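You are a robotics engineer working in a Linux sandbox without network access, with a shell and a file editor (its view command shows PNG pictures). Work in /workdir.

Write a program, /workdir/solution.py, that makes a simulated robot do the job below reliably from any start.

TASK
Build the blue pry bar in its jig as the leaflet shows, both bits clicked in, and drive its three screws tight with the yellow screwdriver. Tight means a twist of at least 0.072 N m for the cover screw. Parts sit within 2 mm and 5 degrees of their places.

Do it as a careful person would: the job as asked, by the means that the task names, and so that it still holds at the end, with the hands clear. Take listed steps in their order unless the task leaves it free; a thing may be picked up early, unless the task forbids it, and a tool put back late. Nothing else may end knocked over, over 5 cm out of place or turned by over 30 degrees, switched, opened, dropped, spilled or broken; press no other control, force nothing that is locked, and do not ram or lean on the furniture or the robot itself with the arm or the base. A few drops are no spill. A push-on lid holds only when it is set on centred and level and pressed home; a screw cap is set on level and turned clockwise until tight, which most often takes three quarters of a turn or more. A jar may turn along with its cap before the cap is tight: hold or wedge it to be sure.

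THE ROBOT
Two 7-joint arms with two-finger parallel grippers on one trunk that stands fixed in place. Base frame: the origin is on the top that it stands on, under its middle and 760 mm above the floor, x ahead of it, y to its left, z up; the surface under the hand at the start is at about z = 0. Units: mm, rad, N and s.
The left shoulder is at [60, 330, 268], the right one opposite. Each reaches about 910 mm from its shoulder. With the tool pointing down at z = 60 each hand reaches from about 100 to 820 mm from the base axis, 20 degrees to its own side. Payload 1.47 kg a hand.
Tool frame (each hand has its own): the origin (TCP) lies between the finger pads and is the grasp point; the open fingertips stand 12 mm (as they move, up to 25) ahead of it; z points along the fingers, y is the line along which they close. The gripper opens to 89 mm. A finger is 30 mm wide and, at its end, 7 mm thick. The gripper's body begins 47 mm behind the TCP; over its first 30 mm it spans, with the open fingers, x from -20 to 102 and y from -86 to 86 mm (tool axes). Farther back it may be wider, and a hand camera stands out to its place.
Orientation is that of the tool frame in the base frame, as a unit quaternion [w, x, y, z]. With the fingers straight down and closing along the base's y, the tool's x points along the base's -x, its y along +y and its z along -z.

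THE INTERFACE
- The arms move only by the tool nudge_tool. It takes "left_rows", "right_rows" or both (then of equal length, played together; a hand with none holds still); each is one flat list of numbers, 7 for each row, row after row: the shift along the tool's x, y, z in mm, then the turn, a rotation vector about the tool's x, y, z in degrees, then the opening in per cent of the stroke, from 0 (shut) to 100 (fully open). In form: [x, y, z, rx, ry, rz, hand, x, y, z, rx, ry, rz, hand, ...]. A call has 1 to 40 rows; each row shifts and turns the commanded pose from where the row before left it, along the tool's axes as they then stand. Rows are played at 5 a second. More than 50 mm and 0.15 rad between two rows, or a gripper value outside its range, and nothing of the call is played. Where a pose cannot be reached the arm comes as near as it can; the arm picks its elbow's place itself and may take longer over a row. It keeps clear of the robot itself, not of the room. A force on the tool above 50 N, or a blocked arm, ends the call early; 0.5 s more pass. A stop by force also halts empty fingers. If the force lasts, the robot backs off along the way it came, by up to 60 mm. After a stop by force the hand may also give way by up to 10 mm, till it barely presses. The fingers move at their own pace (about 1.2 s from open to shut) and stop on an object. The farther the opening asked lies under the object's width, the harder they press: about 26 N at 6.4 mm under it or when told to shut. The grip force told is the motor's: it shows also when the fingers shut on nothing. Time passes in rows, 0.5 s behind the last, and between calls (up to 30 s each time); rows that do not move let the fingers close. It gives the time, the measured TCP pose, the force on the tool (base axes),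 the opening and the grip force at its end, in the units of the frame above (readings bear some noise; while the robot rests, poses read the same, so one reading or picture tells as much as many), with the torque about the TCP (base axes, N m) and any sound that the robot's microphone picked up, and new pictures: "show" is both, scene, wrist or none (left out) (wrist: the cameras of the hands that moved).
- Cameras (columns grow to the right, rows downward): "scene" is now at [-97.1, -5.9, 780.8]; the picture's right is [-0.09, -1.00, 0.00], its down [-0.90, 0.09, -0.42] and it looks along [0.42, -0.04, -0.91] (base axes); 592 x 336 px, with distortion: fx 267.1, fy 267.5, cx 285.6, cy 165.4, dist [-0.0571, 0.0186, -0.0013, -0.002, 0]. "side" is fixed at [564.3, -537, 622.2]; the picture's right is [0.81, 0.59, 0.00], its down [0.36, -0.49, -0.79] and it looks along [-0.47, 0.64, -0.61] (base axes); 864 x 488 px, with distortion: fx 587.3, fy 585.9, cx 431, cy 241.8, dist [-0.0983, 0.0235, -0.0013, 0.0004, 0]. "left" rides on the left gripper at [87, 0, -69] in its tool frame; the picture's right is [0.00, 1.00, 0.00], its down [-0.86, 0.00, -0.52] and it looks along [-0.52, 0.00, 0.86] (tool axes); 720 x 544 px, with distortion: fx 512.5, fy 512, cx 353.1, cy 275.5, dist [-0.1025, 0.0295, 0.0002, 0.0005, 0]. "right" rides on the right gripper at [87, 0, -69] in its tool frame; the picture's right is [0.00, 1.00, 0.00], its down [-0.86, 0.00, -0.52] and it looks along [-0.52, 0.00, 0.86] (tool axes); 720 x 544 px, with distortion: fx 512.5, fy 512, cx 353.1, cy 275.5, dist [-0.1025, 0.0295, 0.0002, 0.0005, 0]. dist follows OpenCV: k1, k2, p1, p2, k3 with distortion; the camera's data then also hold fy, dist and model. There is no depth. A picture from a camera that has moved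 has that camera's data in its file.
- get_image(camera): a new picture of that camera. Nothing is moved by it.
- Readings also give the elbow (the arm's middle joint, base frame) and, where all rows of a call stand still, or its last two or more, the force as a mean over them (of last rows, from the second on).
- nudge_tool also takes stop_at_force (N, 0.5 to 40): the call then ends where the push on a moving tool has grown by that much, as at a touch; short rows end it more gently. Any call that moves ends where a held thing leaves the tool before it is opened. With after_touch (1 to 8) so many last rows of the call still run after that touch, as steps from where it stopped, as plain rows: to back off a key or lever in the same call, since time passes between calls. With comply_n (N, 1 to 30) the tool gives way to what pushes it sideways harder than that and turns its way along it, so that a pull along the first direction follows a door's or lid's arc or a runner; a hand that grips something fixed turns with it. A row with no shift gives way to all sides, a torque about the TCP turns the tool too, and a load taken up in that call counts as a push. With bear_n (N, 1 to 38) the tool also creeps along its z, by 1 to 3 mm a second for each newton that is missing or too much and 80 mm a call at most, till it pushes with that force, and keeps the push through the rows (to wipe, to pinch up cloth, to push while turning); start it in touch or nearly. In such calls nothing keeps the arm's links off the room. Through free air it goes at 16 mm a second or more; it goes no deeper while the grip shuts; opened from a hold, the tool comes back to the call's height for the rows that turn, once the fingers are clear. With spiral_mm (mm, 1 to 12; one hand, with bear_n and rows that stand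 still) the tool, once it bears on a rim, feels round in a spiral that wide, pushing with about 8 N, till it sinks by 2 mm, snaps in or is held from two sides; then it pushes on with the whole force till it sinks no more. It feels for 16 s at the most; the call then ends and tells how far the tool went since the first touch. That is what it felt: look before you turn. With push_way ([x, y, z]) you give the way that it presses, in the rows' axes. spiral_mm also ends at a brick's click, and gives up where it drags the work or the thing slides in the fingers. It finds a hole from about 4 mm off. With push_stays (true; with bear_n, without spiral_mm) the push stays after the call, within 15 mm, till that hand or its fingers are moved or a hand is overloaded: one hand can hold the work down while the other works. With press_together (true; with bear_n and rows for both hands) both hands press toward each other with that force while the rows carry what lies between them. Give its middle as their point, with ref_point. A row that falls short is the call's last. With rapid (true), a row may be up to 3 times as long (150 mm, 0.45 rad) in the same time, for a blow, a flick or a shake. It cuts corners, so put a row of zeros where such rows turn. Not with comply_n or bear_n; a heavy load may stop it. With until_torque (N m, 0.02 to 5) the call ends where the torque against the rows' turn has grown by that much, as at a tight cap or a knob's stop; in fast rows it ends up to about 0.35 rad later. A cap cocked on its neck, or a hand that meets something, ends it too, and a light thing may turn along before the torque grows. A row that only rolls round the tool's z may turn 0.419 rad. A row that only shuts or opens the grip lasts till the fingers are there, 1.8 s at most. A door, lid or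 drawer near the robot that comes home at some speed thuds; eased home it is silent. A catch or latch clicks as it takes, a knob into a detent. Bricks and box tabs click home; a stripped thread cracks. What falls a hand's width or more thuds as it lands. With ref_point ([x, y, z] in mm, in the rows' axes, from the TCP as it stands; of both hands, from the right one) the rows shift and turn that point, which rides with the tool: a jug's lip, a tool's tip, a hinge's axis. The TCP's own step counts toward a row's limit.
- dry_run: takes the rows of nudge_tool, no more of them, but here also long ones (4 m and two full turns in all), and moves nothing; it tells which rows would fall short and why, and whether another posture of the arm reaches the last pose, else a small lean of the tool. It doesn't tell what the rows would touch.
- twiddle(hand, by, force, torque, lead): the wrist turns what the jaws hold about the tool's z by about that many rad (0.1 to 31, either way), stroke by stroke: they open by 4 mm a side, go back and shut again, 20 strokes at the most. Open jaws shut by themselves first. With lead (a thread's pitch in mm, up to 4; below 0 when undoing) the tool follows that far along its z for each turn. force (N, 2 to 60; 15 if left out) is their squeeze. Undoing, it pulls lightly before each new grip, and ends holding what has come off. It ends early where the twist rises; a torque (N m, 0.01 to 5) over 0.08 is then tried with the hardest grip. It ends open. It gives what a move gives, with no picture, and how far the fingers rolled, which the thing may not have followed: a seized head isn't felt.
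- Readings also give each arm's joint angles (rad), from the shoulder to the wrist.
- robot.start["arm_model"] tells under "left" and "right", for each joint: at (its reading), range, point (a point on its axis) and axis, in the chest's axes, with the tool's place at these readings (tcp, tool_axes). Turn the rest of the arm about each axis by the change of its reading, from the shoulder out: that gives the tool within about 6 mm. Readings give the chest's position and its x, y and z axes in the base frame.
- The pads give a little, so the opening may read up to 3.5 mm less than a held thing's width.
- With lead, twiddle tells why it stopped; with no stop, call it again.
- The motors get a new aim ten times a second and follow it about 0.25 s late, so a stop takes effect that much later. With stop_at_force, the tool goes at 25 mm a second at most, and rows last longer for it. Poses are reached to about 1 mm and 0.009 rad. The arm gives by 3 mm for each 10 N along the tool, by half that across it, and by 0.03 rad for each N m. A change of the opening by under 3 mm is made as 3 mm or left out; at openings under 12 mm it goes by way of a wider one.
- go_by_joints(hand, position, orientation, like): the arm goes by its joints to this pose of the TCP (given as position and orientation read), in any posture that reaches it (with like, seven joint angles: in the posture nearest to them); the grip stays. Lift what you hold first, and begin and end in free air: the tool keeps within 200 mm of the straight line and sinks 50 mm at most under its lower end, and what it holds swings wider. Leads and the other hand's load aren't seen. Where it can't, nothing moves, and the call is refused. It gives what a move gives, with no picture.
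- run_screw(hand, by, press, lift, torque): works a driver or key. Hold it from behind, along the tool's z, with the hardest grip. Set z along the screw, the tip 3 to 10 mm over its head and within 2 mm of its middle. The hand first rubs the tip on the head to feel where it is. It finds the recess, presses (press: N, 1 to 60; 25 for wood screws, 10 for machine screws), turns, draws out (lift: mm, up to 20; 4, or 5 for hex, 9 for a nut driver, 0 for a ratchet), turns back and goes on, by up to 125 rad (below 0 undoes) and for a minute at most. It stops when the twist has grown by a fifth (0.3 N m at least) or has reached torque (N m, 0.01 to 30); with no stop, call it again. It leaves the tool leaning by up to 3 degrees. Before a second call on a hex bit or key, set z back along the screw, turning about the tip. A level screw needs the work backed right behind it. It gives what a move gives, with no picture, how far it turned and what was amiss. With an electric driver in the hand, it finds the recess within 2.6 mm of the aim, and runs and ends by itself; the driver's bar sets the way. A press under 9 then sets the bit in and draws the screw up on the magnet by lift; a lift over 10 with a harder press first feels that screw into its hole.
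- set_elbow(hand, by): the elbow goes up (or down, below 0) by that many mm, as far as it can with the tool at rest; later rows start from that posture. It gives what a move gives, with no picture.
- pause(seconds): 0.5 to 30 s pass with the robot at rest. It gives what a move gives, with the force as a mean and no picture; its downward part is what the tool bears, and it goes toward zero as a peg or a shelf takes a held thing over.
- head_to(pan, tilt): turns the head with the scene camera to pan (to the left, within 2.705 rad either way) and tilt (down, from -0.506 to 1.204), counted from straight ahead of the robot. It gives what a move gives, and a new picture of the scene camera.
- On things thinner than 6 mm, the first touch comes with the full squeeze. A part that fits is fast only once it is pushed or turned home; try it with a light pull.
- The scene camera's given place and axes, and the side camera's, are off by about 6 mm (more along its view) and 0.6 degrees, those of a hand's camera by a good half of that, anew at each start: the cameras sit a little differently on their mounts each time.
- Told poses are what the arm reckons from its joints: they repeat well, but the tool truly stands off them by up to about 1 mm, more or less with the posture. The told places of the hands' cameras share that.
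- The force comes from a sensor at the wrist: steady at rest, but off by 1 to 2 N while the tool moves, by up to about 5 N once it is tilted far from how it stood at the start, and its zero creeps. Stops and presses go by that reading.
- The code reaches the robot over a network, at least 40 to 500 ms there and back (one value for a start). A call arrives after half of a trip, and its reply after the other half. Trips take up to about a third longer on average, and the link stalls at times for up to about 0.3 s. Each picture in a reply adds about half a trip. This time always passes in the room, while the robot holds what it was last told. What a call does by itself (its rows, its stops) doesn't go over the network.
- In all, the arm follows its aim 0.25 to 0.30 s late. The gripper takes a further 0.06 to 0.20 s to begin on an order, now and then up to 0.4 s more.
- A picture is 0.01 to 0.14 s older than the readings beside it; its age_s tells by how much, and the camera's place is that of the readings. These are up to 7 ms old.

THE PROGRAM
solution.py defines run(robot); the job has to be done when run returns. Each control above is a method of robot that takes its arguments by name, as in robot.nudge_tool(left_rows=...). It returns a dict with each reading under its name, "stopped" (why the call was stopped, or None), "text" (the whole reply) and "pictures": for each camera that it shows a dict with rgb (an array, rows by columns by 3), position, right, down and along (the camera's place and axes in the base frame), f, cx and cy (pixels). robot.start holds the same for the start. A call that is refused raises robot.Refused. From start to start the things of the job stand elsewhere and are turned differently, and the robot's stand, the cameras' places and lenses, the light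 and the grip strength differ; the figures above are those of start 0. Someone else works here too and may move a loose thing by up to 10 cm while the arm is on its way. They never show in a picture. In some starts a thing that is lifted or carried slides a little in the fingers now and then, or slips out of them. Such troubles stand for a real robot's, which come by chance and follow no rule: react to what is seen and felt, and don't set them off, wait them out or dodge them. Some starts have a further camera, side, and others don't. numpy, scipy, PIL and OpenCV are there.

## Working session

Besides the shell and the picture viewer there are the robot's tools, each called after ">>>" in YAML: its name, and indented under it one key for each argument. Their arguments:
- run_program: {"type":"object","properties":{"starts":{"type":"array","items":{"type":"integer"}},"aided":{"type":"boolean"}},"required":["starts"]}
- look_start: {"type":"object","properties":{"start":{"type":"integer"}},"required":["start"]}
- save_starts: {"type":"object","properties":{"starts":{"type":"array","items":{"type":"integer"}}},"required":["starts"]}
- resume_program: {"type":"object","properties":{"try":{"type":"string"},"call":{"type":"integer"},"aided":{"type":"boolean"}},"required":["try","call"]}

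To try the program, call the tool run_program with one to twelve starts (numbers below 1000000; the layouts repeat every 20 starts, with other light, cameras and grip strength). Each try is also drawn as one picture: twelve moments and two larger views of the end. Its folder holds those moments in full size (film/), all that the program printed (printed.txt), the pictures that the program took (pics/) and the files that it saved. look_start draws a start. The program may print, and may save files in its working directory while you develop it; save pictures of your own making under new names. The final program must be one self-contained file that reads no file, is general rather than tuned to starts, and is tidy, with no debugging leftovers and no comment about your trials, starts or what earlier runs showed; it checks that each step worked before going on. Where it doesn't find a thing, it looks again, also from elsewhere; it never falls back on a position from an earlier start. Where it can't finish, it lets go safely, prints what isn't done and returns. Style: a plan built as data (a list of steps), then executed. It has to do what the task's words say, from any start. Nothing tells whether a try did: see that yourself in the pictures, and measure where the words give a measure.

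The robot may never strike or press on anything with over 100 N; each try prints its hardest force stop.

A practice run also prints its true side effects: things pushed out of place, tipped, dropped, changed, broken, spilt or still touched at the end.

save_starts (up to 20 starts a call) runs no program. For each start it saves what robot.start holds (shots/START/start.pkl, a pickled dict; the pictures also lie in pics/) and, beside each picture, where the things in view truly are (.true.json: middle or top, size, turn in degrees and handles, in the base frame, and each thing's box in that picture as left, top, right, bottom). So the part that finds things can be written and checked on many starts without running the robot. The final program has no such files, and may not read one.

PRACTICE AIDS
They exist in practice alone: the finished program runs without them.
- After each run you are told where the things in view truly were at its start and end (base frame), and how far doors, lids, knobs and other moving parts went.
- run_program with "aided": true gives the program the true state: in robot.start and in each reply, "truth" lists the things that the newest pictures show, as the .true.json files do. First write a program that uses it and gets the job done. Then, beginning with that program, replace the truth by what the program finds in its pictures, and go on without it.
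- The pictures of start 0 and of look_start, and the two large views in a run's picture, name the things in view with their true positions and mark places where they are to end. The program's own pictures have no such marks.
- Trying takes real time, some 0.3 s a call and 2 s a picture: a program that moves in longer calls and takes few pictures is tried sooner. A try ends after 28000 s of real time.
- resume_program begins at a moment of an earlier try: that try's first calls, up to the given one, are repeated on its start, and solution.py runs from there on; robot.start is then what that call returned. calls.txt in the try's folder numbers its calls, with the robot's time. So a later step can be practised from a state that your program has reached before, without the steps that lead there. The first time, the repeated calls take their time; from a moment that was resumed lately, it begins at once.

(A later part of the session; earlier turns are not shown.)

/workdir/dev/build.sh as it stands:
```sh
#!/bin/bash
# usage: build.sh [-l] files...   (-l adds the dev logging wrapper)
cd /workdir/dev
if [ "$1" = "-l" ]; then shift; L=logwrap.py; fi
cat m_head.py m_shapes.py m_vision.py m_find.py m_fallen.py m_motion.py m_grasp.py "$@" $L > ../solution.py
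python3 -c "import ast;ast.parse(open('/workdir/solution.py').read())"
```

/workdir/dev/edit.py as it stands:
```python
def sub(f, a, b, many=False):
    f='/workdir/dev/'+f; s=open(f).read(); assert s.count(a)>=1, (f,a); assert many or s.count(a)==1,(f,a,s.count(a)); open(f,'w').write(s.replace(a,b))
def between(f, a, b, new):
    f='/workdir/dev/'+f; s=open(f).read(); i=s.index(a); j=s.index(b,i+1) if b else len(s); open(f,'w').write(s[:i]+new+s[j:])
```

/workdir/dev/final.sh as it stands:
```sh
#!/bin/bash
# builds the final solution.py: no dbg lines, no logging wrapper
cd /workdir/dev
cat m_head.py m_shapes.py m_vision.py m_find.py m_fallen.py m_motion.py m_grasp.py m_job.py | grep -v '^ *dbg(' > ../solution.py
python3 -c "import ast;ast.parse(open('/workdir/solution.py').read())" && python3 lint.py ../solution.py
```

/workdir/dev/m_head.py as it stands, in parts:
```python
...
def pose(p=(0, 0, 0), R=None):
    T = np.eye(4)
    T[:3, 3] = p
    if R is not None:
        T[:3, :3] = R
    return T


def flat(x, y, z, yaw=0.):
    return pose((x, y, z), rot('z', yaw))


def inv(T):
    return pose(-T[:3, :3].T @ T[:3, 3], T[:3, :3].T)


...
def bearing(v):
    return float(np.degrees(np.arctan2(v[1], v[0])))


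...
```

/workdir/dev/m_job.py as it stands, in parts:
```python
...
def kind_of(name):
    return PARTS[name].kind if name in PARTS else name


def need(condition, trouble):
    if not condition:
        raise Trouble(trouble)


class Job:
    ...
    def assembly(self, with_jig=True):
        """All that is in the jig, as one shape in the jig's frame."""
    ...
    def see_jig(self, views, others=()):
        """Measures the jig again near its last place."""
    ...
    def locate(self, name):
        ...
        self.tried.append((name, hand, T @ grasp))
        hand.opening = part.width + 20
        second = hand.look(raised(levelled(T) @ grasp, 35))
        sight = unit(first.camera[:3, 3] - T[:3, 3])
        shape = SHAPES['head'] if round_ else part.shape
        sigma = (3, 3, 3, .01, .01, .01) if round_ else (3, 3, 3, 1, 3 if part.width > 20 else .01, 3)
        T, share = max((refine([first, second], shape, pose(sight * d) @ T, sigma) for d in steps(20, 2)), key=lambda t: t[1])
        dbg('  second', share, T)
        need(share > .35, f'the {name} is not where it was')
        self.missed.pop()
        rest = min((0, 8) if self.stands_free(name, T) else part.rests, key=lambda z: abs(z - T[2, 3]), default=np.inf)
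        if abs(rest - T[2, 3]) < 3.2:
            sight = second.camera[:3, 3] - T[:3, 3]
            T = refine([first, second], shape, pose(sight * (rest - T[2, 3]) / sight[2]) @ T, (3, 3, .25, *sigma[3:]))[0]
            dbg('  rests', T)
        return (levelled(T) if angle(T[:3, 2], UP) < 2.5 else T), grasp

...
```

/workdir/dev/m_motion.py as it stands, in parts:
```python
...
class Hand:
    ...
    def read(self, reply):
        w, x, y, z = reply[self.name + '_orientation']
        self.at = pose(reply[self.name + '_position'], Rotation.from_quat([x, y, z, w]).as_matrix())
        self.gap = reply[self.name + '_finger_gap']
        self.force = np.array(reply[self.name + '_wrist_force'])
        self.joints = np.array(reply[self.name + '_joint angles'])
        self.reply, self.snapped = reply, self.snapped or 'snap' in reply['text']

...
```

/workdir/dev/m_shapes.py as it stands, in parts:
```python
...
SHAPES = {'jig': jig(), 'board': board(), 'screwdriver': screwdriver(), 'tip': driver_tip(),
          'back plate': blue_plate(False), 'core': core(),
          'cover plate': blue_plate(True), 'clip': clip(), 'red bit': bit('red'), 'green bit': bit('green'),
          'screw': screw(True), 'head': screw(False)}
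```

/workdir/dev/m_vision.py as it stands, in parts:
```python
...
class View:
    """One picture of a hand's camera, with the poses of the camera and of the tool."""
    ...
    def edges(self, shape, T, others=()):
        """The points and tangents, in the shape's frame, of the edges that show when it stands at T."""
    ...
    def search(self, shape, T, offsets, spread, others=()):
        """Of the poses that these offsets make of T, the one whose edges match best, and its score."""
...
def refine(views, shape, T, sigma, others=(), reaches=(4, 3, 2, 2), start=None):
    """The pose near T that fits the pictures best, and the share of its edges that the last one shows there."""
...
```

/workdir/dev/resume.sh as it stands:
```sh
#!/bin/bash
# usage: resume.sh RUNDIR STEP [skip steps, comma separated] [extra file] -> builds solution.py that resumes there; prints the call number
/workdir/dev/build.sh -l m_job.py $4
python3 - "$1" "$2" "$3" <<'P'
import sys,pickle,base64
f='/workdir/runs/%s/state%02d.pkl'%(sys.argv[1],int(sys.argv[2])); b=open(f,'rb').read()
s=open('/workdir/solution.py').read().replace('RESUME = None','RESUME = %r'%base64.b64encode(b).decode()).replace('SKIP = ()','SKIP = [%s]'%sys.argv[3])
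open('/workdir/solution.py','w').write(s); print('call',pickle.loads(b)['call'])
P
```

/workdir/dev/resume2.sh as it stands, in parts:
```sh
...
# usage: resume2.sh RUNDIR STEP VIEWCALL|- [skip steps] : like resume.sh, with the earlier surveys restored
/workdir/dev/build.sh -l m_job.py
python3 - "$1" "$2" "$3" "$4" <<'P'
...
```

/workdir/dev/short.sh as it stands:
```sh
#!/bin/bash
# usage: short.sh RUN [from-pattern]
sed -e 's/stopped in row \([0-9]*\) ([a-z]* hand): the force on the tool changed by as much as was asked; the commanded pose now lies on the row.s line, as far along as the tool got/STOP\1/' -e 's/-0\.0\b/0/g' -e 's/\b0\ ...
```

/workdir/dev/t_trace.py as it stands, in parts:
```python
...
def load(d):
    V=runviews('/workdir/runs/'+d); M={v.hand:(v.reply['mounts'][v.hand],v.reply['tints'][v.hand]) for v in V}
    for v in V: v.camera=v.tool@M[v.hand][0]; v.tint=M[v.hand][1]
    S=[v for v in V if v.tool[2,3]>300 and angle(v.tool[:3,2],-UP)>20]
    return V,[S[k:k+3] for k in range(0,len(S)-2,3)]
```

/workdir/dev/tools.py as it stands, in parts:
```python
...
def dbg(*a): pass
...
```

```bash
cd /workdir; cat > dev/t_clipyaw.py <<'EOF'
exec(open('/workdir/dev/tools.py').read())
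import re
def one(d,n):
    r=pickle.load(open(d+'/v%03d.pkl'%n,'rb'))
    c=[c for c in r['pictures'] if c in('left','right')][0]; p=r['pictures'][c]; w,x,y,z=r[c+'_orientation']
    v=View(dict(p,rgb=cv2.imdecode(p['rgb'],1)),pose(r[c+'_position'],Rotation.from_quat([x,y,z,w]).as_matrix()),r[c+'_finger_gap'],r['mounts'][c],r['tints'][c]); v.n=n; v.reply=r; v.hand=c
    return v
class R0: pass
def job_at(v):
    r=R0(); r.start=v.reply; j=Job(r); vars(j).update(v.reply['state']['job']); return j
if len(sys.argv)>1:
 for d in sorted(sum((glob.glob('/workdir/runs/'+a) for a in sys.argv[1:]),[])):
  L=open(d+'/dbg.txt').read().split('\n'); step=None; out=[]
  for l in L:
    m=re.search(r"== step (\d+)",l)
    if m: step=int(m[1])
    if (step in(13,15) and ' placed ' in l) or (step==21 and '  bar ' in l):
        n=int(l.split()[0][1:])
        try: views=[one(d,n-1),one(d,n)]
        except FileNotFoundError: continue
        j=job_at(views[1])
        if 'cover plate' not in j.built: continue
        j.built.pop('clip',0)
        try: j.see_jig(views)
        except Trouble: continue
        seat=j.seat('clip')
        T,share=max((refine(views,SHAPES['clip'],seat@flat(-5,0,0,a)@pose((5,0,0)),(1.5,1.5,.5,.3,.3,4),[(j.assembly(),j.jig)]) for a in(-4,0,4)),key=lambda f:f[1])
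        off=inv(seat)@T; out.append('s%d %.2f yaw %.1f y %.1f'%(step,share,bearing(off[:3,0]),off[1,3]))
  print(d[-12:],' | '.join(out))
EOF
OMP_NUM_THREADS=1 timeout 400 python3 -u dev/t_clipyaw.py '047*' '048*' '044*' '043*' 2>&1 | cut -c1-200
```

```text
043_start442 s15 0.78 yaw -1.5 y -0.1
043_start449 s15 0.62 yaw 0.8 y -0.0
043_start450 s15 0.69 yaw 0.9 y -0.1 | s15 0.68 yaw 0.9 y -0.1 | s15 0.72 yaw -0.6 y -0.3 | s15 0.68 yaw -1.1 y 0.0 | s15 0.66 yaw 0.4 y 0.2 | s15 0.66 yaw -1.1 y 0.1
043_start451 s15 0.57 yaw 1.1 y -0.1
043_start454 s15 0.64 yaw -0.1 y 0.2
043_start456 
043_start457 s15 0.59 yaw -0.8 y -0.2
043_start458 s15 0.60 yaw -0.6 y 0.1
044_start462 s13 0.71 yaw -1.7 y 0.2 | s15 0.65 yaw -1.9 y 0.2 | s21 0.79 yaw -2.4 y 0.3
044_start464 s13 0.77 yaw -1.1 y 0.0 | s15 0.68 yaw -0.3 y 0.1 | s21 0.79 yaw 1.5 y 0.1
044_start470 s13 0.79 yaw -0.2 y -0.7 | s15 0.76 yaw -0.1 y 0.1 | s21 0.66 yaw -1.1 y 0.0
044_start472 s13 0.78 yaw -0.4 y -0.2 | s15 0.63 yaw -0.2 y -0.2 | s21 0.78 yaw 2.6 y 0.2
044_start473 s13 0.63 yaw -0.0 y -0.2 | s15 0.65 yaw -1.9 y 0.4 | s21 0.81 yaw -0.7 y 0.4
044_start475 s13 0.79 yaw -0.9 y 0.4 | s15 0.63 yaw 0.1 y 0.8 | s21 0.77 yaw -0.3 y 0.3
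044_start476 s13 0.70 yaw 0.9 y -0.2 | s15 0.64 yaw -0.2 y 0.0 | s21 0.69 yaw -4.9 y -0.2
044_start479 s13 0.39 yaw -0.9 y -0.6 | s15 0.63 yaw -2.8 y -0.7 | s21 0.69 yaw -2.2 y 0.3
047_start500 s13 0.65 yaw -0.7 y -0.1 | s15 0.69 yaw -0.5 y 0.7 | s21 0.76 yaw -1.6 y 0.2
047_start501 
047_start502 s13 0.45 yaw 1.3 y 0.3 | s15 0.67 yaw 1.0 y 0.1
047_start503 s13 0.73 yaw 1.1 y 0.4 | s15 0.66 yaw -1.0 y 0.2
047_start504 s13 0.71 yaw -0.8 y -0.3 | s15 0.66 yaw -0.3 y -0.3 | s21 0.72 yaw -0.6 y 0.2
047_start505 s13 0.82 yaw -1.9 y -0.3 | s15 0.65 yaw -2.1 y -0.1 | s21 0.72 yaw -1.1 y 0.5
047_start506 s13 0.78 yaw -1.2 y -0.3 | s15 0.65 yaw 0.6 y -0.4 | s21 0.76 yaw -1.2 y 0.3
047_start507 s13 0.69 yaw 0.2 y 0.1 | s15 0.65 yaw -1.6 y 0.2 | s21 0.73 yaw -0.2 y -0.1
048_start502 s15 0.67 yaw -0.1 y 0.5
```

```bash
cd /workdir; cat > /tmp/t6.py <<'EOF'
import sys; A=sys.argv[1:]; sys.argv=sys.argv[:1]
exec(open('/workdir/dev/t_clipyaw.py').read())
for d in A:
  d='/workdir/runs/'+d; step=None; out=[]
  for l in open(d+'/dbg.txt'):
    m=re.search(r"== step (\d+)",l)
    if m: step=int(m[1]); out.append('| s%d:'%step)
    if step>=15 and ('  jig ' in l or '  bar ' in l):
        n=int(l.split()[0][1:])
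        try: v=one(d,n)
        except FileNotFoundError: continue
        j=job_at(v); j.built.pop('clip',0); hs=v.reply['state']['hands'][v.hand]
        oth=[(SHAPES[kind_of(hs['load'])],v.tool@hs['held'])] if hs['load'] else []
        try: j.see_jig([v],oth)
        except Trouble: continue
        seat=j.seat('clip')
        if len(v.edges(SHAPES['clip'],seat,oth)[0])<50: continue
        T,share=max((refine([v],SHAPES['clip'],seat@flat(-5,0,0,a)@pose((5,0,0)),(1.5,1.5,.5,.3,.3,4),[(j.assembly(),j.jig)]+oth) for a in(-4,0,4)),key=lambda f:f[1])
        if share>.5: out.append('#%d %.1f'%(n,bearing((inv(seat)@T)[:3,0])))
  print(d[-12:],' '.join(o for o in out if not re.match(r'\| s(\d|1[0-4]):',o)))
EOF
OMP_NUM_THREADS=1 timeout 400 python3 -u /tmp/t6.py 044_start476 044_start472 044_start464 044_start462 044_start479 047_start502 049_start502 047_start507 2>&1 | cut -c1-700
```

```text
044_start476 | s15: #172 0.2 #175 -0.0 #181 -0.5 | s16: #189 -0.6 #195 -0.6 | s17: | s18: #232 0.7 #233 1.1 #241 1.3 #242 1.1 #243 1.2 #250 1.0 #251 1.2 #259 1.1 #260 1.5 #267 1.8 #268 1.5 #275 -4.4 #276 -4.1 #284 -4.1 #285 -3.9 #292 -3.7 #293 -3.9 #302 -4.1 #303 -4.0 #310 -4.1 #311 -3.9 #319 -4.1 #320 -4.1 | s19: #327 -4.1 #328 -4.2 #337 -4.1 #338 -4.1 #345 -4.1 #346 -4.1 #353 -3.9 #354 -4.0 #364 -4.2 #365 -4.0 #373 -4.0 #374 -4.1 #382 -4.0 #383 -4.0 #392 -4.2 #393 -4.0 #400 -3.9 #401 -3.9 #409 -4.1 #410 -4.1 #418 -4.2 #419 -3.7 #427 -4.3 #428 -3.5 | s20: #435 -4.1 #436 -4.1 #444 -4.1 #445 -4.2 #452 -3.9 #453 -4.2 #465 -4.0 #466 -3.7 #474 -4.2 #475 -4.2 | s21: #488 -4.8 | s22: | s23: | s24:
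044_start472 | s15: #187 0.9 #193 -0.2 | s16: #207 -1.3 #213 1.8 | s17: | s18: #349 2.4 #350 2.2 #358 2.4 #359 3.1 #360 2.7 #367 2.4 #368 2.3 #369 3.0 | s19: #377 2.4 #378 3.1 #392 2.5 #393 2.7 #407 2.1 #408 2.5 #409 3.1 #447 2.6 #448 2.9 #455 2.9 #456 3.0 | s20: #463 2.3 #464 2.8 #471 2.3 #472 2.6 #480 2.1 #481 2.6 #488 2.3 #489 2.5 #496 2.3 #497 2.7 | s21: #508 2.6 | s22: #509 1.6 #520 1.6 | s23: | s24:
044_start464 | s15: #195 -1.5 #201 -0.2 | s16: #215 -0.6 #221 2.3 | s17: | s18: #279 3.1 #280 2.5 #288 2.6 #289 2.6 #296 3.0 #297 2.5 | s19: #304 3.0 #305 2.9 #315 2.9 #316 3.1 #323 2.4 #324 2.8 #332 2.8 #333 2.8 | s20: #341 2.9 #342 2.8 #350 2.6 #351 2.6 #358 2.3 #359 2.5 #367 2.1 #368 1.6 | s21: #380 1.3 | s22: #386 1.3 #398 1.2 | s23: | s24:
044_start462 | s15: #173 -2.0 #179 -1.9 | s16: #193 1.0 #199 -3.7 | s17: | s18: #239 -2.5 #240 -3.5 #248 -1.6 #249 -1.8 #256 -1.5 #257 -1.7 | s19: #265 -1.7 #266 -2.0 #273 -1.6 #274 -1.8 #281 -1.6 #282 -1.5 | s20: #289 -1.6 #290 -1.6 #297 -1.8 #298 -1.8 #306 -1.8 #307 -2.0 #314 -1.8 #315 -1.9 | s21: #326 -2.6 | s22: #332 -2.8 #342 -2.8 | s23: | s24:
044_start479 | s15: #157 -2.8 #163 -1.5 | s16: #171 -3.1 #177 -2.9 | s17: | s18: #220 -3.8 #221 -2.9 #228 -3.3 #229 -2.9 #236 -3.2 #237 -2.6 | s19: #244 -3.4 #245 -3.3 #253 -3.3 #254 -3.1 #263 -3.1 #264 -3.2 | s20: #271 -3.5 #272 -3.4 #280 -3.0 #281 -3.2 #288 -3.3 #289 -3.2 | s21: #301 -2.1 | s22: | s23: | s24:
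047_start502 | s15: #176 0.7 #179 0.9 #182 1.1 #185 1.2 #188 2.5 #191 2.0 #194 0.9 #197 1.6 #217 1.9 #220 1.6 #223 1.9 #226 -1.5 #232 1.0 #238 -0.2 | s16: #255 0.5 #261 -0.4 | s17: #296 -0.5 #308 -0.7 #323 0.2 #378 0.2 #425 0.0 #484 0.2 #541 0.3 | s18: | s19: #614 -0.7 #623 0.6 | s20: | s21:
049_start502 | s17: #291 5.1
047_start507 | s15: #155 0.2 #161 -0.9 | s16: #169 0.4 #175 0.9 | s17: | s18: #227 0.8 #228 0.8 #229 0.2 #236 1.3 #237 0.4 #246 1.5 #247 1.1 #248 0.7 | s19: #285 0.8 #286 0.3 #293 1.3 #294 0.4 #301 1.4 #302 0.5 #309 0.7 #310 0.4 | s20: #317 0.6 #326 1.0 #334 0.1 #342 0.7 #343 -0.4 | s21: #355 0.5 | s22: | s23: | s24:
```

```bash
cd /workdir; cat > /tmp/e3.py <<'EOF'
exec(open('/workdir/dev/edit.py').read())
sub('m_job.py', """        need(share > .35, f'the {name} is not where it was')
        self.missed.pop()
""", """        need(share > .35 and T[2, 3] > -4, f'the {name} is not where it was')
        self.missed.pop()
""")
EOF
python3 /tmp/e3.py; dev/resume2.sh 047_start501 12 156 13,14,15,16,17,18,19,20,21,22,23,24
```

```text
call 156 [22, 95]
```

>>> resume_program:
  try: "047_start501"
  call: 156

```text
start 501: the program ran to its end; ended at 505 s after 28 calls; force stops 0; side effects: none; picture: runs/050_start501/film.png
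truly, at the start (base frame, mm): pry bar jig middle [235.0, -200.0, 15.0], turned -90.0 degrees; pry bar back plate middle [333.0, 129.0, 27.0], turned 99.0 degrees; pry bar core middle [287.0, 69.0, 19.0], turned -90.0 degrees; pry bar cover plate middle [329.0, 75.0, 17.0], turned -90.0 degrees; pocket clip middle [203.0, 144.0, 19.0], turned -90.0 degrees; red banded bit middle [203.0, 90.0, 19.0], turned -90.0 degrees; green banded bit middle [203.0, 59.0, 19.0], turned -90.0 degrees; cover screw middle [203.0, 26.0, 18.0], turned -90.0 degrees; cover screw middle [203.0, -2.0, 18.0], turned -90.0 degrees; cover screw middle [202.0, -30.0, 18.0], turned -90.0 degrees; pry bar leaflet middle [475.0, -100.0, 133.0], turned -90.0 degrees; cross screwdriver middle [337.0, -257.0, 15.0], turned -86.0 degrees; parts board middle [266.0, 69.0, 11.0], turned -90.0 degrees; threadlocker cap middle [585.0, -430.0, 67.0], turned -80.0 degrees; wristwatch middle [610.0, -240.0, 5.0], turned -93.0 degrees; steel parts dish middle [360.0, 305.0, 21.0], turned -90.0 degrees
truly, at the end (base frame, mm): pry bar jig middle [235.0, -200.0, 15.0], turned -90.0 degrees; pry bar back plate middle [235.0, -187.0, 30.0], turned -90.0 degrees; pry bar core middle [235.0, -201.0, 29.0], turned -90.0 degrees; pry bar cover plate middle [235.0, -187.0, 33.0], turned -90.0 degrees; pocket clip middle [203.0, 144.0, 19.0], turned -90.0 degrees; red banded bit middle [235.0, -197.0, 30.0], turned -90.0 degrees; green banded bit middle [235.0, -228.0, 30.0], turned -90.0 degrees; cover screw middle [203.0, 26.0, 18.0], turned -90.0 degrees; cover screw middle [203.0, -2.0, 18.0], turned -90.0 degrees; cover screw middle [203.0, -30.0, 18.0], turned -90.0 degrees; cross screwdriver middle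 [337.0, -257.0, 15.0], turned -86.0 degrees; pry bar leaflet middle [475.0, -100.0, 133.0], turned -90.0 degrees; parts board middle [266.0, 69.0, 11.0], turned -90.0 degrees; cross screwdriver middle [304.0, -485.0, 11.0], turned 3.0 degrees; wristwatch middle [610.0, -240.0, 5.0], turned -93.0 degrees; threadlocker cap middle [585.0, -430.0, 67.0], turned -80.0 degrees
truly, parts that move: calliper slide slides from 0 (shut) to 100 (open) mm: -0 at the start, -0 to -0 on the way, -0 at the end; kitchen scale tare button slides from 0 (shut) to 2 (open) mm: -0 at the start, -0 to -0 on the way, -0 at the end
The pry bar is built.
```

```bash
cd /workdir; dev/short.sh 050_start501 . 150 | tail -12; for s in 500 501 502 503 504 505 506 507; do echo == $s; awk '/== step/{st=$0} /TROUBLE/{print substr(st,1,40) " >> " substr($0,1,130)}' runs/047_start$s/dbg.txt | head -7; done
```

```text
#158   placed 0.31 0.56 [0 -0.6 3.3|0.1 0.1 0] [0.4 -0.6 3.3|0.1 0.1 -0.2]
#168 cover plate rummaged 0.64 [234.5 -144.0 32.4|-1.8 0 -90.5] 0.64 [234.5 -144.0 32.5|-1.6 -0.1 -90.5] 0.64 [234.5 -144.0 32.5|-1.6 -0.1 -90.5] 0.63
#168   grip 158 right 13.31 [234.9 -102.2 54.6|-180.0 -20.0 -90.5] 22.00 12 3.14 False False
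#171   close 0.67 [233.7 -143.4 32.0|0.4 -0.5 -90.5] 0.67 [233.7 -143.4 32.0|0.4 -0.5 -90.5] 0.67 [233.7 -143.4 32.1|0.4 -0.5 -90.5]
#171   grip 383 right 28.74 [233.5 -142.3 56.4|-179.6 -0.5 -90.5] 22.00 12 1.30 True False
#175   gripped 0.34 22.10 [0.5, 0.5, 1.0] [233.1 -141.7 57.0|-179.7 -0.3 -90.6]
#178   held 0.78 [0.3 -0.1 -0.1|0 0 -0.3] 22.10
#178   jig 0.72 [234.7 -199.7 -0.1|0.1 0.1 -90.1]
#179   hover off [-0.5 0.4 -0.7|0.3 0.1 -0.2]
#180   short 0.38 [0.5, -0.1, 0] None [-0.2 -0.1 -2.2|0.3 0.1 -0.2]
#184   jig 0.74 [234.8 -199.5 -0.1|0.1 0.1 -90.1]
#184   placed 0.92 0.90 [0 -0.1 -0.7|0.2 0.5 0.1] [0.4 -0.1 -0.7|0.2 0.5 0]
== 500
#175 == step 17 ('front screw',) cpu 47 >> #189 TROUBLE the front screw is not in its seat 
== 501
#22 == step 5 ('back plate',) cpu 2 >> #29 TROUBLE the right hand stopped short: stopped in row 6 (right hand): the held thing left the tool; the commanded pose is now t
#141 == step 12 ('cover plate',) cpu 58 >> #148 TROUBLE the left hand stopped short: stopped in row 12 (left hand): the held thing left the tool; the commanded pose is now t
#141 == step 12 ('cover plate',) cpu 58 >> #202 TROUBLE the cover plate does not go into its seat 
#141 == step 12 ('cover plate',) cpu 58 >> #235 TROUBLE the cover plate is not in its seat 
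#141 == step 12 ('cover plate',) cpu 58 >> #278 TROUBLE the cover plate lies where the fingers cannot take it 
#141 == step 12 ('cover plate',) cpu 58 >> #287 TROUBLE the jig is not where it was 
#141 == step 12 ('cover plate',) cpu 58 >> #296 TROUBLE the jig is not where it was 
== 502
#168 == step 15 ('rear screw',) cpu 42 >> #199 TROUBLE the rear screw does not go into its seat 
#261 == step 17 ('front screw',) cpu 57 >> #274 TROUBLE the right hand stopped short: out of reach 
#261 == step 17 ('front screw',) cpu 57 >> #309 TROUBLE the front screw is not where it was 
#261 == step 17 ('front screw',) cpu 57 >> #352 TROUBLE the fingers missed the front screw 
#261 == step 17 ('front screw',) cpu 57 >> #369 TROUBLE the front screw is not where it was 
#261 == step 17 ('front screw',) cpu 57 >> #399 TROUBLE the fingers missed the front screw 
#261 == step 17 ('front screw',) cpu 57 >> #416 TROUBLE the front screw is not where it was 
== 503
#154 == step 16 ('middle screw',) cpu 48 >> #168 TROUBLE the middle screw is not in its seat 
#154 == step 16 ('middle screw',) cpu 48 >> #190 TROUBLE the fingers missed the middle screw 
#154 == step 16 ('middle screw',) cpu 48 >> #228 TROUBLE the middle screw does not go into its seat 
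#154 == step 16 ('middle screw',) cpu 48 >> #247 TROUBLE the middle screw is not where it was 
#154 == step 16 ('middle screw',) cpu 48 >> #264 TROUBLE the middle screw is not where it was 
#273 == step 17 ('front screw',) cpu 108 >> #284 TROUBLE the front screw is not where it was 
#273 == step 17 ('front screw',) cpu 108 >> #327 TROUBLE the front screw is not where it was 
== 504
== 505
== 506
== 507
#189 == step 18 ('rear screw',) cpu 48 >> #196 TROUBLE the left hand stopped short: stopped in row 4 (left hand): the held thing left the tool; the commanded pose is now th
```

```bash
cd /workdir; dev/final.sh; cp solution.py bak/final_0316.py; tar czf bak/dev_0316.tgz dev/*.py dev/*.sh; dev/build.sh -l m_job.py; grep -n "^RESUME\|^SKIP" solution.py | cut -c1-40
```

```text
lines 2405 longest 140 over 140: 0
2453:RESUME = None
2454:SKIP = ()
```

>>> run_program:
  starts: [508,509,510,511,512,513,514,515]

```text
start 508: the program ran to its end; ended at 1359 s after 362 calls; force stops 0; side effects: none; picture: runs/051_start508/film.png
truly, at the start (base frame, mm): pry bar jig middle [218.0, -177.0, 15.0], turned -65.0 degrees; pry bar back plate middle [254.0, 70.0, 24.0], turned -90.0 degrees; pry bar core middle [296.0, 65.0, 19.0], turned -90.0 degrees; pry bar cover plate middle [338.0, 71.0, 17.0], turned -90.0 degrees; pocket clip middle [212.0, 139.0, 19.0], turned -90.0 degrees; red banded bit middle [212.0, 85.0, 19.0], turned -90.0 degrees; green banded bit middle [212.0, 54.0, 19.0], turned -90.0 degrees; cover screw middle [212.0, 21.0, 18.0], turned -90.0 degrees; cover screw middle [212.0, -7.0, 18.0], turned -90.0 degrees; cover screw middle [212.0, -35.0, 18.0], turned -90.0 degrees; pry bar leaflet middle [475.0, -100.0, 133.0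], turned -90.0 degrees; parts board middle [275.0, 65.0, 11.0], turned -90.0 degrees; cross screwdriver middle [331.0, -259.0, 15.0], turned -88.0 degrees; steel parts dish middle [360.0, 305.0, 21.0], turned -90.0 degrees; wallet middle [660.0, 70.0, 9.0], turned -83.0 degrees; vernier calliper middle [219.0, 352.0, 3.0], turned -90.0 degrees
truly, at the end (base frame, mm): pry bar jig middle [218.0, -177.0, 15.0], turned -65.0 degrees; pry bar back plate middle [213.0, -165.0, 30.0], turned -65.0 degrees; pry bar core middle [218.0, -177.0, 29.0], turned -65.0 degrees; pry bar cover plate middle [213.0, -165.0, 33.0], turned -65.0 degrees; pocket clip middle [193.0, -123.0, 38.0], turned -66.0 degrees; red banded bit middle [217.0, -174.0, 30.0], turned -65.0 degrees; green banded bit middle [230.0, -202.0, 30.0], turned -65.0 degrees; cover screw middle [208.0, -155.0, 31.0], turned -9.0 degrees; cover screw middle [185.0, -106.0, 32.0], turned 180.0 degrees; cover screw middle [242.0, -229.0, 31.0], turned 166.0 degrees
truly, parts that move: calliper slide slides from 0 (shut) to 100 (open) mm: -0 at the start, -0 to -0 on the way, -0 at the end; kitchen scale tare button slides from 0 (shut) to 2 (open) mm: -0 at the start, -0 to -0 on the way, -0 at the end
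The pry bar is built.

start 509: the program ran to its end; ended at 1440 s after 400 calls; force stops 0; side effects: none; picture: runs/051_start509/film.png
truly, at the start (base frame, mm): pry bar jig middle [235.0, -200.0, 15.0], turned -90.0 degrees; pry bar back plate middle [244.0, 87.0, 24.0], turned -91.0 degrees; pry bar core middle [286.0, 81.0, 19.0], turned -91.0 degrees; pry bar cover plate middle [328.0, 85.0, 17.0], turned -91.0 degrees; pocket clip middle [203.0, 157.0, 19.0], turned -91.0 degrees; red banded bit middle [202.0, 103.0, 19.0], turned -91.0 degrees; green banded bit middle [201.0, 72.0, 19.0], turned -91.0 degrees; cover screw middle [209.0, -70.0, 8.0], turned -4.0 degrees; cover screw middle [200.0, 11.0, 18.0], turned -91.0 degrees; cover screw middle [199.0, -17.0, 18.0], turned -91.0 degrees; pry bar leaflet middle [473.0, -118.0, 133.0], turned -90.0 degrees; cross screwdriver middle [323.0, -266.0, 15.0], turned -97.0 degrees; parts board middle [265.0, 81.0, 11.0], turned -91.0 degrees; steel parts dish middle [360.0, 305.0, 21.0], turned -90.0 degrees; threadlocker cap middle [585.0, -430.0, 67.0], turned -80.0 degrees; threadlocker stick middle [585.0, -430.0, 34.0], turned -80.0 degrees
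truly, at the end (base frame, mm): pry bar jig middle [235.0, -200.0, 15.0], turned -90.0 degrees; pry bar back plate middle [235.0, -187.0, 30.0], turned -90.0 degrees; pry bar core middle [235.0, -201.0, 29.0], turned -91.0 degrees; pry bar cover plate middle [235.0, -187.0, 33.0], turned -90.0 degrees; pocket clip middle [235.0, -141.0, 38.0], turned -89.0 degrees; red banded bit middle [235.0, -198.0, 30.0], turned -91.0 degrees; green banded bit middle [235.0, -228.0, 30.0], turned -91.0 degrees; cover screw middle [235.0, -121.0, 32.0], turned 148.0 degrees; cover screw middle [235.0, -257.0, 31.0], turned 145.0 degrees; cover screw middle [235.0, -175.0, 31.0], turned -35.0 degrees
truly, parts that move: calliper slide slides from 0 (shut) to 100 (open) mm: -0 at the start, -0 to -0 on the way, -0 at the end; kitchen scale tare button slides from 0 (shut) to 2 (open) mm: -0 at the start, -0 to -0 on the way, -0 at the end
The pry bar is built.

start 510: the program ran to its end; ended at 1677 s after 507 calls; force stops 0; side effects: none; picture: runs/051_start510/film.png
truly, at the start (base frame, mm): pry bar jig middle [167.0, -279.0, 15.0], turned 96.0 degrees; pry bar back plate middle [196.0, 19.0, 24.0], turned -94.0 degrees; pry bar core middle [246.0, -35.0, 19.0], turned -90.0 degrees; pry bar cover plate middle [288.0, -29.0, 17.0], turned -90.0 degrees; pocket clip middle [162.0, 39.0, 19.0], turned -90.0 degrees; red banded bit middle [162.0, -15.0, 19.0], turned -90.0 degrees; green banded bit middle [162.0, -45.0, 19.0], turned -90.0 degrees; pry bar leaflet middle [425.0, -200.0, 133.0], turned -90.0 degrees; threadlocker cap middle [535.0, -530.0, 67.0], turned -80.0 degrees; size eight star bit middle [422.0, -582.0, 23.0], turned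 0.0 degrees; parts board middle [225.0, -35.0, 11.0], turned -90.0 degrees; two millimetre hex bit middle [448.0, -582.0, 23.0], turned 0.0 degrees; size ten star bit middle [422.0, -606.0, 23.0], turned 0.0 degrees; two and a half millimetre hex bit middle [448.0, -606.0, 23.0], turned 0.0 degrees; size fifteen star bit middle [422.0, -630.0, 23.0], turned 0.0 degrees; three millimetre hex bit middle [448.0, -630.0, 23.0], turned 0.0 degrees
truly, at the end (base frame, mm): pry bar jig middle [169.0, -280.0, 15.0], turned 97.0 degrees; pry bar back plate middle [171.0, -293.0, 30.0], turned 97.0 degrees; pry bar core middle [169.0, -280.0, 29.0], turned 97.0 degrees; pry bar cover plate middle [171.0, -293.0, 33.0], turned 97.0 degrees; pocket clip middle [176.0, -339.0, 38.0], turned 97.0 degrees; red banded bit middle [169.0, -284.0, 30.0], turned 97.0 degrees; green banded bit middle [166.0, -254.0, 30.0], turned 97.0 degrees; cover screw middle [172.0, -304.0, 31.0], turned -116.0 degrees; cover screw middle [162.0, -223.0, 31.0], turned -117.0 degrees; cover screw middle [178.0, -358.0, 32.0], turned -38.0 degrees
truly, parts that move: calliper slide slides from 0 (shut) to 100 (open) mm: -0 at the start, -0 to -0 on the way, -0 at the end; kitchen scale tare button slides from 0 (shut) to 2 (open) mm: -0 at the start, -0 to -0 on the way, -0 at the end; surface cleaner bottle trigger turns from 0 (shut) to 20 (open) degrees: -0 at the start, -0 to -0 on the way, -0 at the end
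The pry bar is built.

start 511: the program ran to its end; ended at 2240 s after 610 calls; force stops 0; side effects: none; picture: runs/051_start511/film.png
truly, at the start (base frame, mm): pry bar jig middle [236.0, -222.0, 15.0], turned 88.0 degrees; pry bar back plate middle [335.0, 50.0, 27.0], turned 88.0 degrees; pry bar core middle [296.0, 65.0, 19.0], turned -90.0 degrees; pry bar cover plate middle [338.0, 70.0, 17.0], turned -90.0 degrees; pocket clip middle [212.0, 139.0, 19.0], turned -90.0 degrees; red banded bit middle [212.0, 85.0, 19.0], turned -90.0 degrees; green banded bit middle [212.0, 54.0, 19.0], turned -90.0 degrees; cover screw middle [213.0, 21.0, 18.0], turned -90.0 degrees; cover screw middle [212.0, -7.0, 18.0], turned -90.0 degrees; cover screw middle [212.0, -35.0, 18.0], turned -90.0 degrees; pry bar leaflet middle [475.0, -100.0, 133.0], turned -90.0 degrees; cross screwdriver middle [328.0, -261.0, 15.0], turned -90.0 degrees; parts board middle [275.0, 65.0, 11.0], turned -90.0 degrees; steel parts dish middle [360.0, 305.0, 21.0], turned -90.0 degrees; wallet middle [660.0, 70.0, 9.0], turned -83.0 degrees; wristwatch middle [610.0, -240.0, 5.0], turned -93.0 degrees
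truly, at the end (base frame, mm): pry bar jig middle [236.0, -222.0, 15.0], turned 88.0 degrees; pry bar back plate middle [235.0, -236.0, 30.0], turned 88.0 degrees; pry bar core middle [236.0, -222.0, 29.0], turned 88.0 degrees; pry bar cover plate middle [235.0, -236.0, 33.0], turned 88.0 degrees; pocket clip middle [233.0, -282.0, 38.0], turned 90.0 degrees; red banded bit middle [236.0, -226.0, 30.0], turned 88.0 degrees; green banded bit middle [237.0, -197.0, 30.0], turned 88.0 degrees; cover screw middle [235.0, -247.0, 31.0], turned -118.0 degrees; cover screw middle [233.0, -301.0, 32.0], turned -21.0 degrees; cover screw middle [238.0, -165.0, 31.0], turned -127.0 degrees
truly, parts that move: calliper slide slides from 0 (shut) to 100 (open) mm: -0 at the start, -0 to -0 on the way, -0 at the end; kitchen scale tare button slides from 0 (shut) to 2 (open) mm: -0 at the start, -0 to -0 on the way, -0 at the end
The pry bar is built.

start 512: the program ran to its end; ended at 1544 s after 460 calls; force stops 0; side effects: none; picture: runs/051_start512/film.png
truly, at the start (base frame, mm): pry bar jig middle [185.0, -250.0, 15.0], turned -90.0 degrees; pry bar back plate middle [204.0, 20.0, 24.0], turned -90.0 degrees; pry bar core middle [246.0, 15.0, 19.0], turned -90.0 degrees; pry bar cover plate middle [288.0, 21.0, 17.0], turned -90.0 degrees; pocket clip middle [162.0, 89.0, 19.0], turned -90.0 degrees; red banded bit middle [162.0, 35.0, 19.0], turned -90.0 degrees; green banded bit middle [162.0, 4.0, 19.0], turned -90.0 degrees; cover screw middle [162.0, -29.0, 18.0], turned -90.0 degrees; cover screw middle [162.0, -57.0, 18.0], turned -90.0 degrees; cover screw middle [162.0, -85.0, 18.0], turned -90.0 degrees; threadlocker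 cap middle [535.0, -480.0, 67.0], turned -80.0 degrees; size eight star bit middle [422.0, -532.0, 23.0], turned 0.0 degrees; two millimetre hex bit middle [448.0, -532.0, 23.0], turned 0.0 degrees; threadlocker stick middle [535.0, -480.0, 34.0], turned -80.0 degrees; size ten star bit middle [422.0, -556.0, 23.0], turned 0.0 degrees; two and a half millimetre hex bit middle [448.0, -556.0, 23.0], turned 0.0 degrees
truly, at the end (base frame, mm): pry bar jig middle [180.0, -250.0, 15.0], turned -92.0 degrees; pry bar back plate middle [181.0, -237.0, 30.0], turned -92.0 degrees; pry bar core middle [180.0, -251.0, 29.0], turned -92.0 degrees; pry bar cover plate middle [181.0, -237.0, 33.0], turned -92.0 degrees; pocket clip middle [182.0, -191.0, 38.0], turned -92.0 degrees; red banded bit middle [180.0, -248.0, 30.0], turned -92.0 degrees; green banded bit middle [180.0, -278.0, 30.0], turned -92.0 degrees; cover screw middle [182.0, -171.0, 32.0], turned 154.0 degrees; cover screw middle [179.0, -307.0, 31.0], turned 62.0 degrees; cover screw middle [181.0, -225.0, 31.0], turned 149.0 degrees
truly, parts that move: calliper slide slides from 0 (shut) to 100 (open) mm: -0 at the start, -0 to -0 on the way, -0 at the end; kitchen scale tare button slides from 0 (shut) to 2 (open) mm: -0 at the start, -0 to -0 on the way, -0 at the end; surface cleaner bottle trigger turns from 0 (shut) to 20 (open) degrees: -0 at the start, -0 to -0 on the way, -0 at the end
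The pry bar is built.

start 513: the program ran to its end; ended at 1323 s after 371 calls; force stops 0; side effects: none; picture: runs/051_start513/film.png
truly, at the start (base frame, mm): pry bar jig middle [235.0, -150.0, 15.0], turned -90.0 degrees; pry bar back plate middle [238.0, 118.0, 24.0], turned -85.0 degrees; pry bar core middle [280.0, 116.0, 19.0], turned -85.0 degrees; pry bar cover plate middle [321.0, 126.0, 17.0], turned -85.0 degrees; pocket clip middle [190.0, 183.0, 19.0], turned -85.0 degrees; red banded bit middle [195.0, 129.0, 19.0], turned -85.0 degrees; green banded bit middle [197.0, 98.0, 19.0], turned -85.0 degrees; cover screw middle [200.0, 65.0, 18.0], turned -85.0 degrees; cover screw middle [203.0, 37.0, 18.0], turned -85.0 degrees; cover screw middle [206.0, 9.0, 18.0], turned -85.0 degrees; pry bar leaflet middle [475.0, -50.0, 133.0], turned -90.0 degrees; steel parts dish middle [360.0, 355.0, 21.0], turned -90.0 degrees; cross screwdriver middle [327.0, -213.0, 15.0], turned -91.0 degrees; parts board middle [259.0, 114.0, 11.0], turned -85.0 degrees; tip-end screw middle [419.0, 498.0, 25.0], turned -94.0 degrees; vernier calliper middle [219.0, 402.0, 3.0], turned -90.0 degrees
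truly, at the end (base frame, mm): pry bar jig middle [235.0, -150.0, 15.0], turned -90.0 degrees; pry bar back plate middle [235.0, -137.0, 30.0], turned -90.0 degrees; pry bar core middle [235.0, -150.0, 29.0], turned -90.0 degrees; pry bar cover plate middle [235.0, -137.0, 33.0], turned -90.0 degrees; pocket clip middle [235.0, -91.0, 38.0], turned -90.0 degrees; red banded bit middle [235.0, -147.0, 30.0], turned -90.0 degrees; green banded bit middle [235.0, -177.0, 30.0], turned -90.0 degrees; cover screw middle [235.0, -125.0, 31.0], turned -24.0 degrees; cover screw middle [235.0, -207.0, 31.0], turned 59.0 degrees; cover screw middle [236.0, -71.0, 32.0], turned 162.0 degrees
truly, parts that move: kitchen scale tare button slides from 0 (shut) to 2 (open) mm: -0 at the start, -0 to -0 on the way, -0 at the end; calliper slide slides from 0 (shut) to 100 (open) mm: -0 at the start, -0 to -0 on the way, -0 at the end
The pry bar is built.

start 514: the program ran to its end; ended at 1471 s after 373 calls; force stops 0; side effects: none; picture: runs/051_start514/film.png
truly, at the start (base frame, mm): pry bar jig middle [254.0, -175.0, 15.0], turned -84.0 degrees; pry bar back plate middle [190.0, 259.0, 8.0], turned -173.0 degrees; pry bar core middle [289.0, 111.0, 19.0], turned -86.0 degrees; pry bar cover plate middle [330.0, 119.0, 17.0], turned -86.0 degrees; pocket clip middle [200.0, 179.0, 19.0], turned -86.0 degrees; red banded bit middle [204.0, 125.0, 19.0], turned -86.0 degrees; green banded bit middle [206.0, 94.0, 19.0], turned -86.0 degrees; cover screw middle [208.0, 61.0, 18.0], turned -86.0 degrees; cover screw middle [210.0, 33.0, 18.0], turned -86.0 degrees; cover screw middle [196.0, -5.0, 16.0], turned -59.0 degrees; pry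 bar leaflet middle [475.0, -50.0, 133.0], turned -90.0 degrees; cross screwdriver middle [330.0, -210.0, 15.0], turned -90.0 degrees; parts board middle [268.0, 109.0, 11.0], turned -86.0 degrees; steel parts dish middle [360.0, 355.0, 21.0], turned -90.0 degrees; wristwatch middle [610.0, -190.0, 5.0], turned -93.0 degrees; threadlocker cap middle [585.0, -380.0, 67.0], turned -80.0 degrees
truly, at the end (base frame, mm): pry bar jig middle [254.0, -175.0, 15.0], turned -84.0 degrees; pry bar back plate middle [253.0, -162.0, 30.0], turned -84.0 degrees; pry bar core middle [254.0, -175.0, 29.0], turned -84.0 degrees; pry bar cover plate middle [253.0, -162.0, 33.0], turned -84.0 degrees; pocket clip middle [248.0, -116.0, 38.0], turned -84.0 degrees; red banded bit middle [254.0, -172.0, 30.0], turned -84.0 degrees; green banded bit middle [257.0, -201.0, 30.0], turned -84.0 degrees; cover screw middle [252.0, -151.0, 31.0], turned -19.0 degrees; cover screw middle [260.0, -232.0, 31.0], turned -26.0 degrees; cover screw middle [246.0, -97.0, 32.0], turned 156.0 degrees
truly, parts that move: calliper slide slides from 0 (shut) to 100 (open) mm: -0 at the start, -0 to -0 on the way, -0 at the end; kitchen scale tare button slides from 0 (shut) to 2 (open) mm: -0 at the start, -0 to -0 on the way, -0 at the end
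The pry bar is built.

start 515: the program ran to its end; ended at 1911 s after 489 calls; force stops 0; side effects: none; picture: runs/051_start515/film.png
truly, at the start (base frame, mm): pry bar jig middle [149.0, -192.0, 15.0], turned -89.0 degrees; pry bar back plate middle [203.0, 137.0, 24.0], turned -89.0 degrees; pry bar core middle [246.0, 133.0, 19.0], turned -89.0 degrees; pry bar cover plate middle [287.0, 140.0, 17.0], turned -89.0 degrees; pocket clip middle [160.0, 205.0, 19.0], turned -89.0 degrees; red banded bit middle [161.0, 151.0, 19.0], turned -89.0 degrees; green banded bit middle [162.0, 120.0, 19.0], turned -89.0 degrees; pry bar leaflet middle [425.0, -50.0, 133.0], turned -90.0 degrees; polishing cloth middle [580.0, 381.0, 1.0], its own corners [[474.0, 481.0, 1.0], [477.0, 287.0, 1.0], [674.0, 287.0, 2.0], [672.0, 482.0, 2.0]], 100% lying open; wallet middle [610.0, 120.0, 9.0], turned -83.0 degrees; cross screwdriver middle [258.0, -215.0, 15.0], turned -100.0 degrees; steel parts dish middle [310.0, 355.0, 21.0], turned -90.0 degrees; surface cleaner bottle middle [630.0, 650.0, 112.0], turned -110.0 degrees; surface cleaner bottle trigger middle [641.0, 679.0, 180.0], turned to -0.0 degrees (shut 0.0, open 20.0); threadlocker cap middle [535.0, -380.0, 67.0], turned -80.0 degrees; pocket pry bar middle [396.0, 618.0, 22.0], turned -92.0 degrees
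truly, at the end (base frame, mm): pry bar jig middle [152.0, -191.0, 15.0], turned -89.0 degrees; pry bar back plate middle [152.0, -178.0, 30.0], turned -89.0 degrees; pry bar core middle [152.0, -191.0, 29.0], turned -89.0 degrees; pry bar cover plate middle [152.0, -178.0, 33.0], turned -89.0 degrees; pocket clip middle [151.0, -132.0, 38.0], turned -89.0 degrees; red banded bit middle [152.0, -187.0, 30.0], turned -89.0 degrees; green banded bit middle [153.0, -218.0, 30.0], turned -89.0 degrees; cover screw middle [152.0, -166.0, 31.0], turned 173.0 degrees; cover screw middle [153.0, -248.0, 31.0], turned 149.0 degrees; cover screw middle [151.0, -112.0, 32.0], turned 159.0 degrees
truly, parts that move: surface cleaner bottle trigger turns from 0 (shut) to 20 (open) degrees: -0 at the start, -0 to -0 on the way, -0 at the end; calliper slide slides from 0 (shut) to 100 (open) mm: -0 at the start, -0 to -0 on the way, -0 at the end; kitchen scale tare button slides from 0 (shut) to 2 (open) mm: -0 at the start, -0 to -0 on the way, -0 at the end
The pry bar is built.
```

```bash
cd /workdir; cat dev/final.sh; ls runs | tail -12; grep -c TROUBLE runs/051_start5*/dbg.txt; grep TROUBLE runs/051_start5*/dbg.txt | cut -c1-220
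```

```text
#!/bin/bash
# builds the final solution.py: no dbg lines, no logging wrapper
cd /workdir/dev
cat m_head.py m_shapes.py m_vision.py m_find.py m_fallen.py m_motion.py m_grasp.py m_job.py | grep -v '^ *dbg(' > ../solution.py
python3 -c "import ast;ast.parse(open('/workdir/solution.py').read())" && python3 lint.py ../solution.py
047_start507
048_start502
049_start502
050_start501
051_start508
051_start509
051_start510
051_start511
051_start512
051_start513
051_start514
051_start515
runs/051_start508/dbg.txt:1
runs/051_start509/dbg.txt:1
runs/051_start510/dbg.txt:3
runs/051_start511/dbg.txt:9
runs/051_start512/dbg.txt:1
runs/051_start513/dbg.txt:0
runs/051_start514/dbg.txt:1
runs/051_start515/dbg.txt:0
runs/051_start508/dbg.txt:#138 TROUBLE the clip is not in its seat 
runs/051_start509/dbg.txt:#54 TROUBLE the left hand stopped short: stopped in row 7 (left hand): the held thing left the tool; the commanded pose is now the measured one 
runs/051_start510/dbg.txt:#68 TROUBLE the back plate is not where it was 
runs/051_start510/dbg.txt:#110 TROUBLE the back plate is not where it was 
runs/051_start510/dbg.txt:#470 TROUBLE the jig is not where it was 
runs/051_start511/dbg.txt:#59 TROUBLE the back plate does not go into its seat 
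runs/051_start511/dbg.txt:#254 TROUBLE the left hand stopped short: stopped in row 32 (left hand): the held thing left the tool; the commanded pose is now the measured one 
runs/051_start511/dbg.txt:#379 TROUBLE the screwdriver has left the fingers 
runs/051_start511/dbg.txt:#386 TROUBLE the right hand stopped short: stopped in row 1 (right hand): the held thing left the tool; the commanded pose is now the measured one 
runs/051_start511/dbg.txt:#396 TROUBLE the right hand stopped short: out of reach 
runs/051_start511/dbg.txt:#406 TROUBLE the right hand stopped short: out of reach 
runs/051_start511/dbg.txt:#418 TROUBLE the screwdriver is not in sight 
runs/051_start511/dbg.txt:#428 TROUBLE the right hand stopped short: out of reach 
runs/051_start511/dbg.txt:#468 TROUBLE the left hand stopped short: stopped in row 28 (left hand): the held thing left the tool; the commanded pose is now the measured one 
runs/051_start512/dbg.txt:#21 TROUBLE there is no place to lay the screwdriver aside 
runs/051_start514/dbg.txt:#30 TROUBLE the right hand stopped short: stopped in row 16 (right hand): the held thing left the tool; the commanded pose is now the measured one 
```

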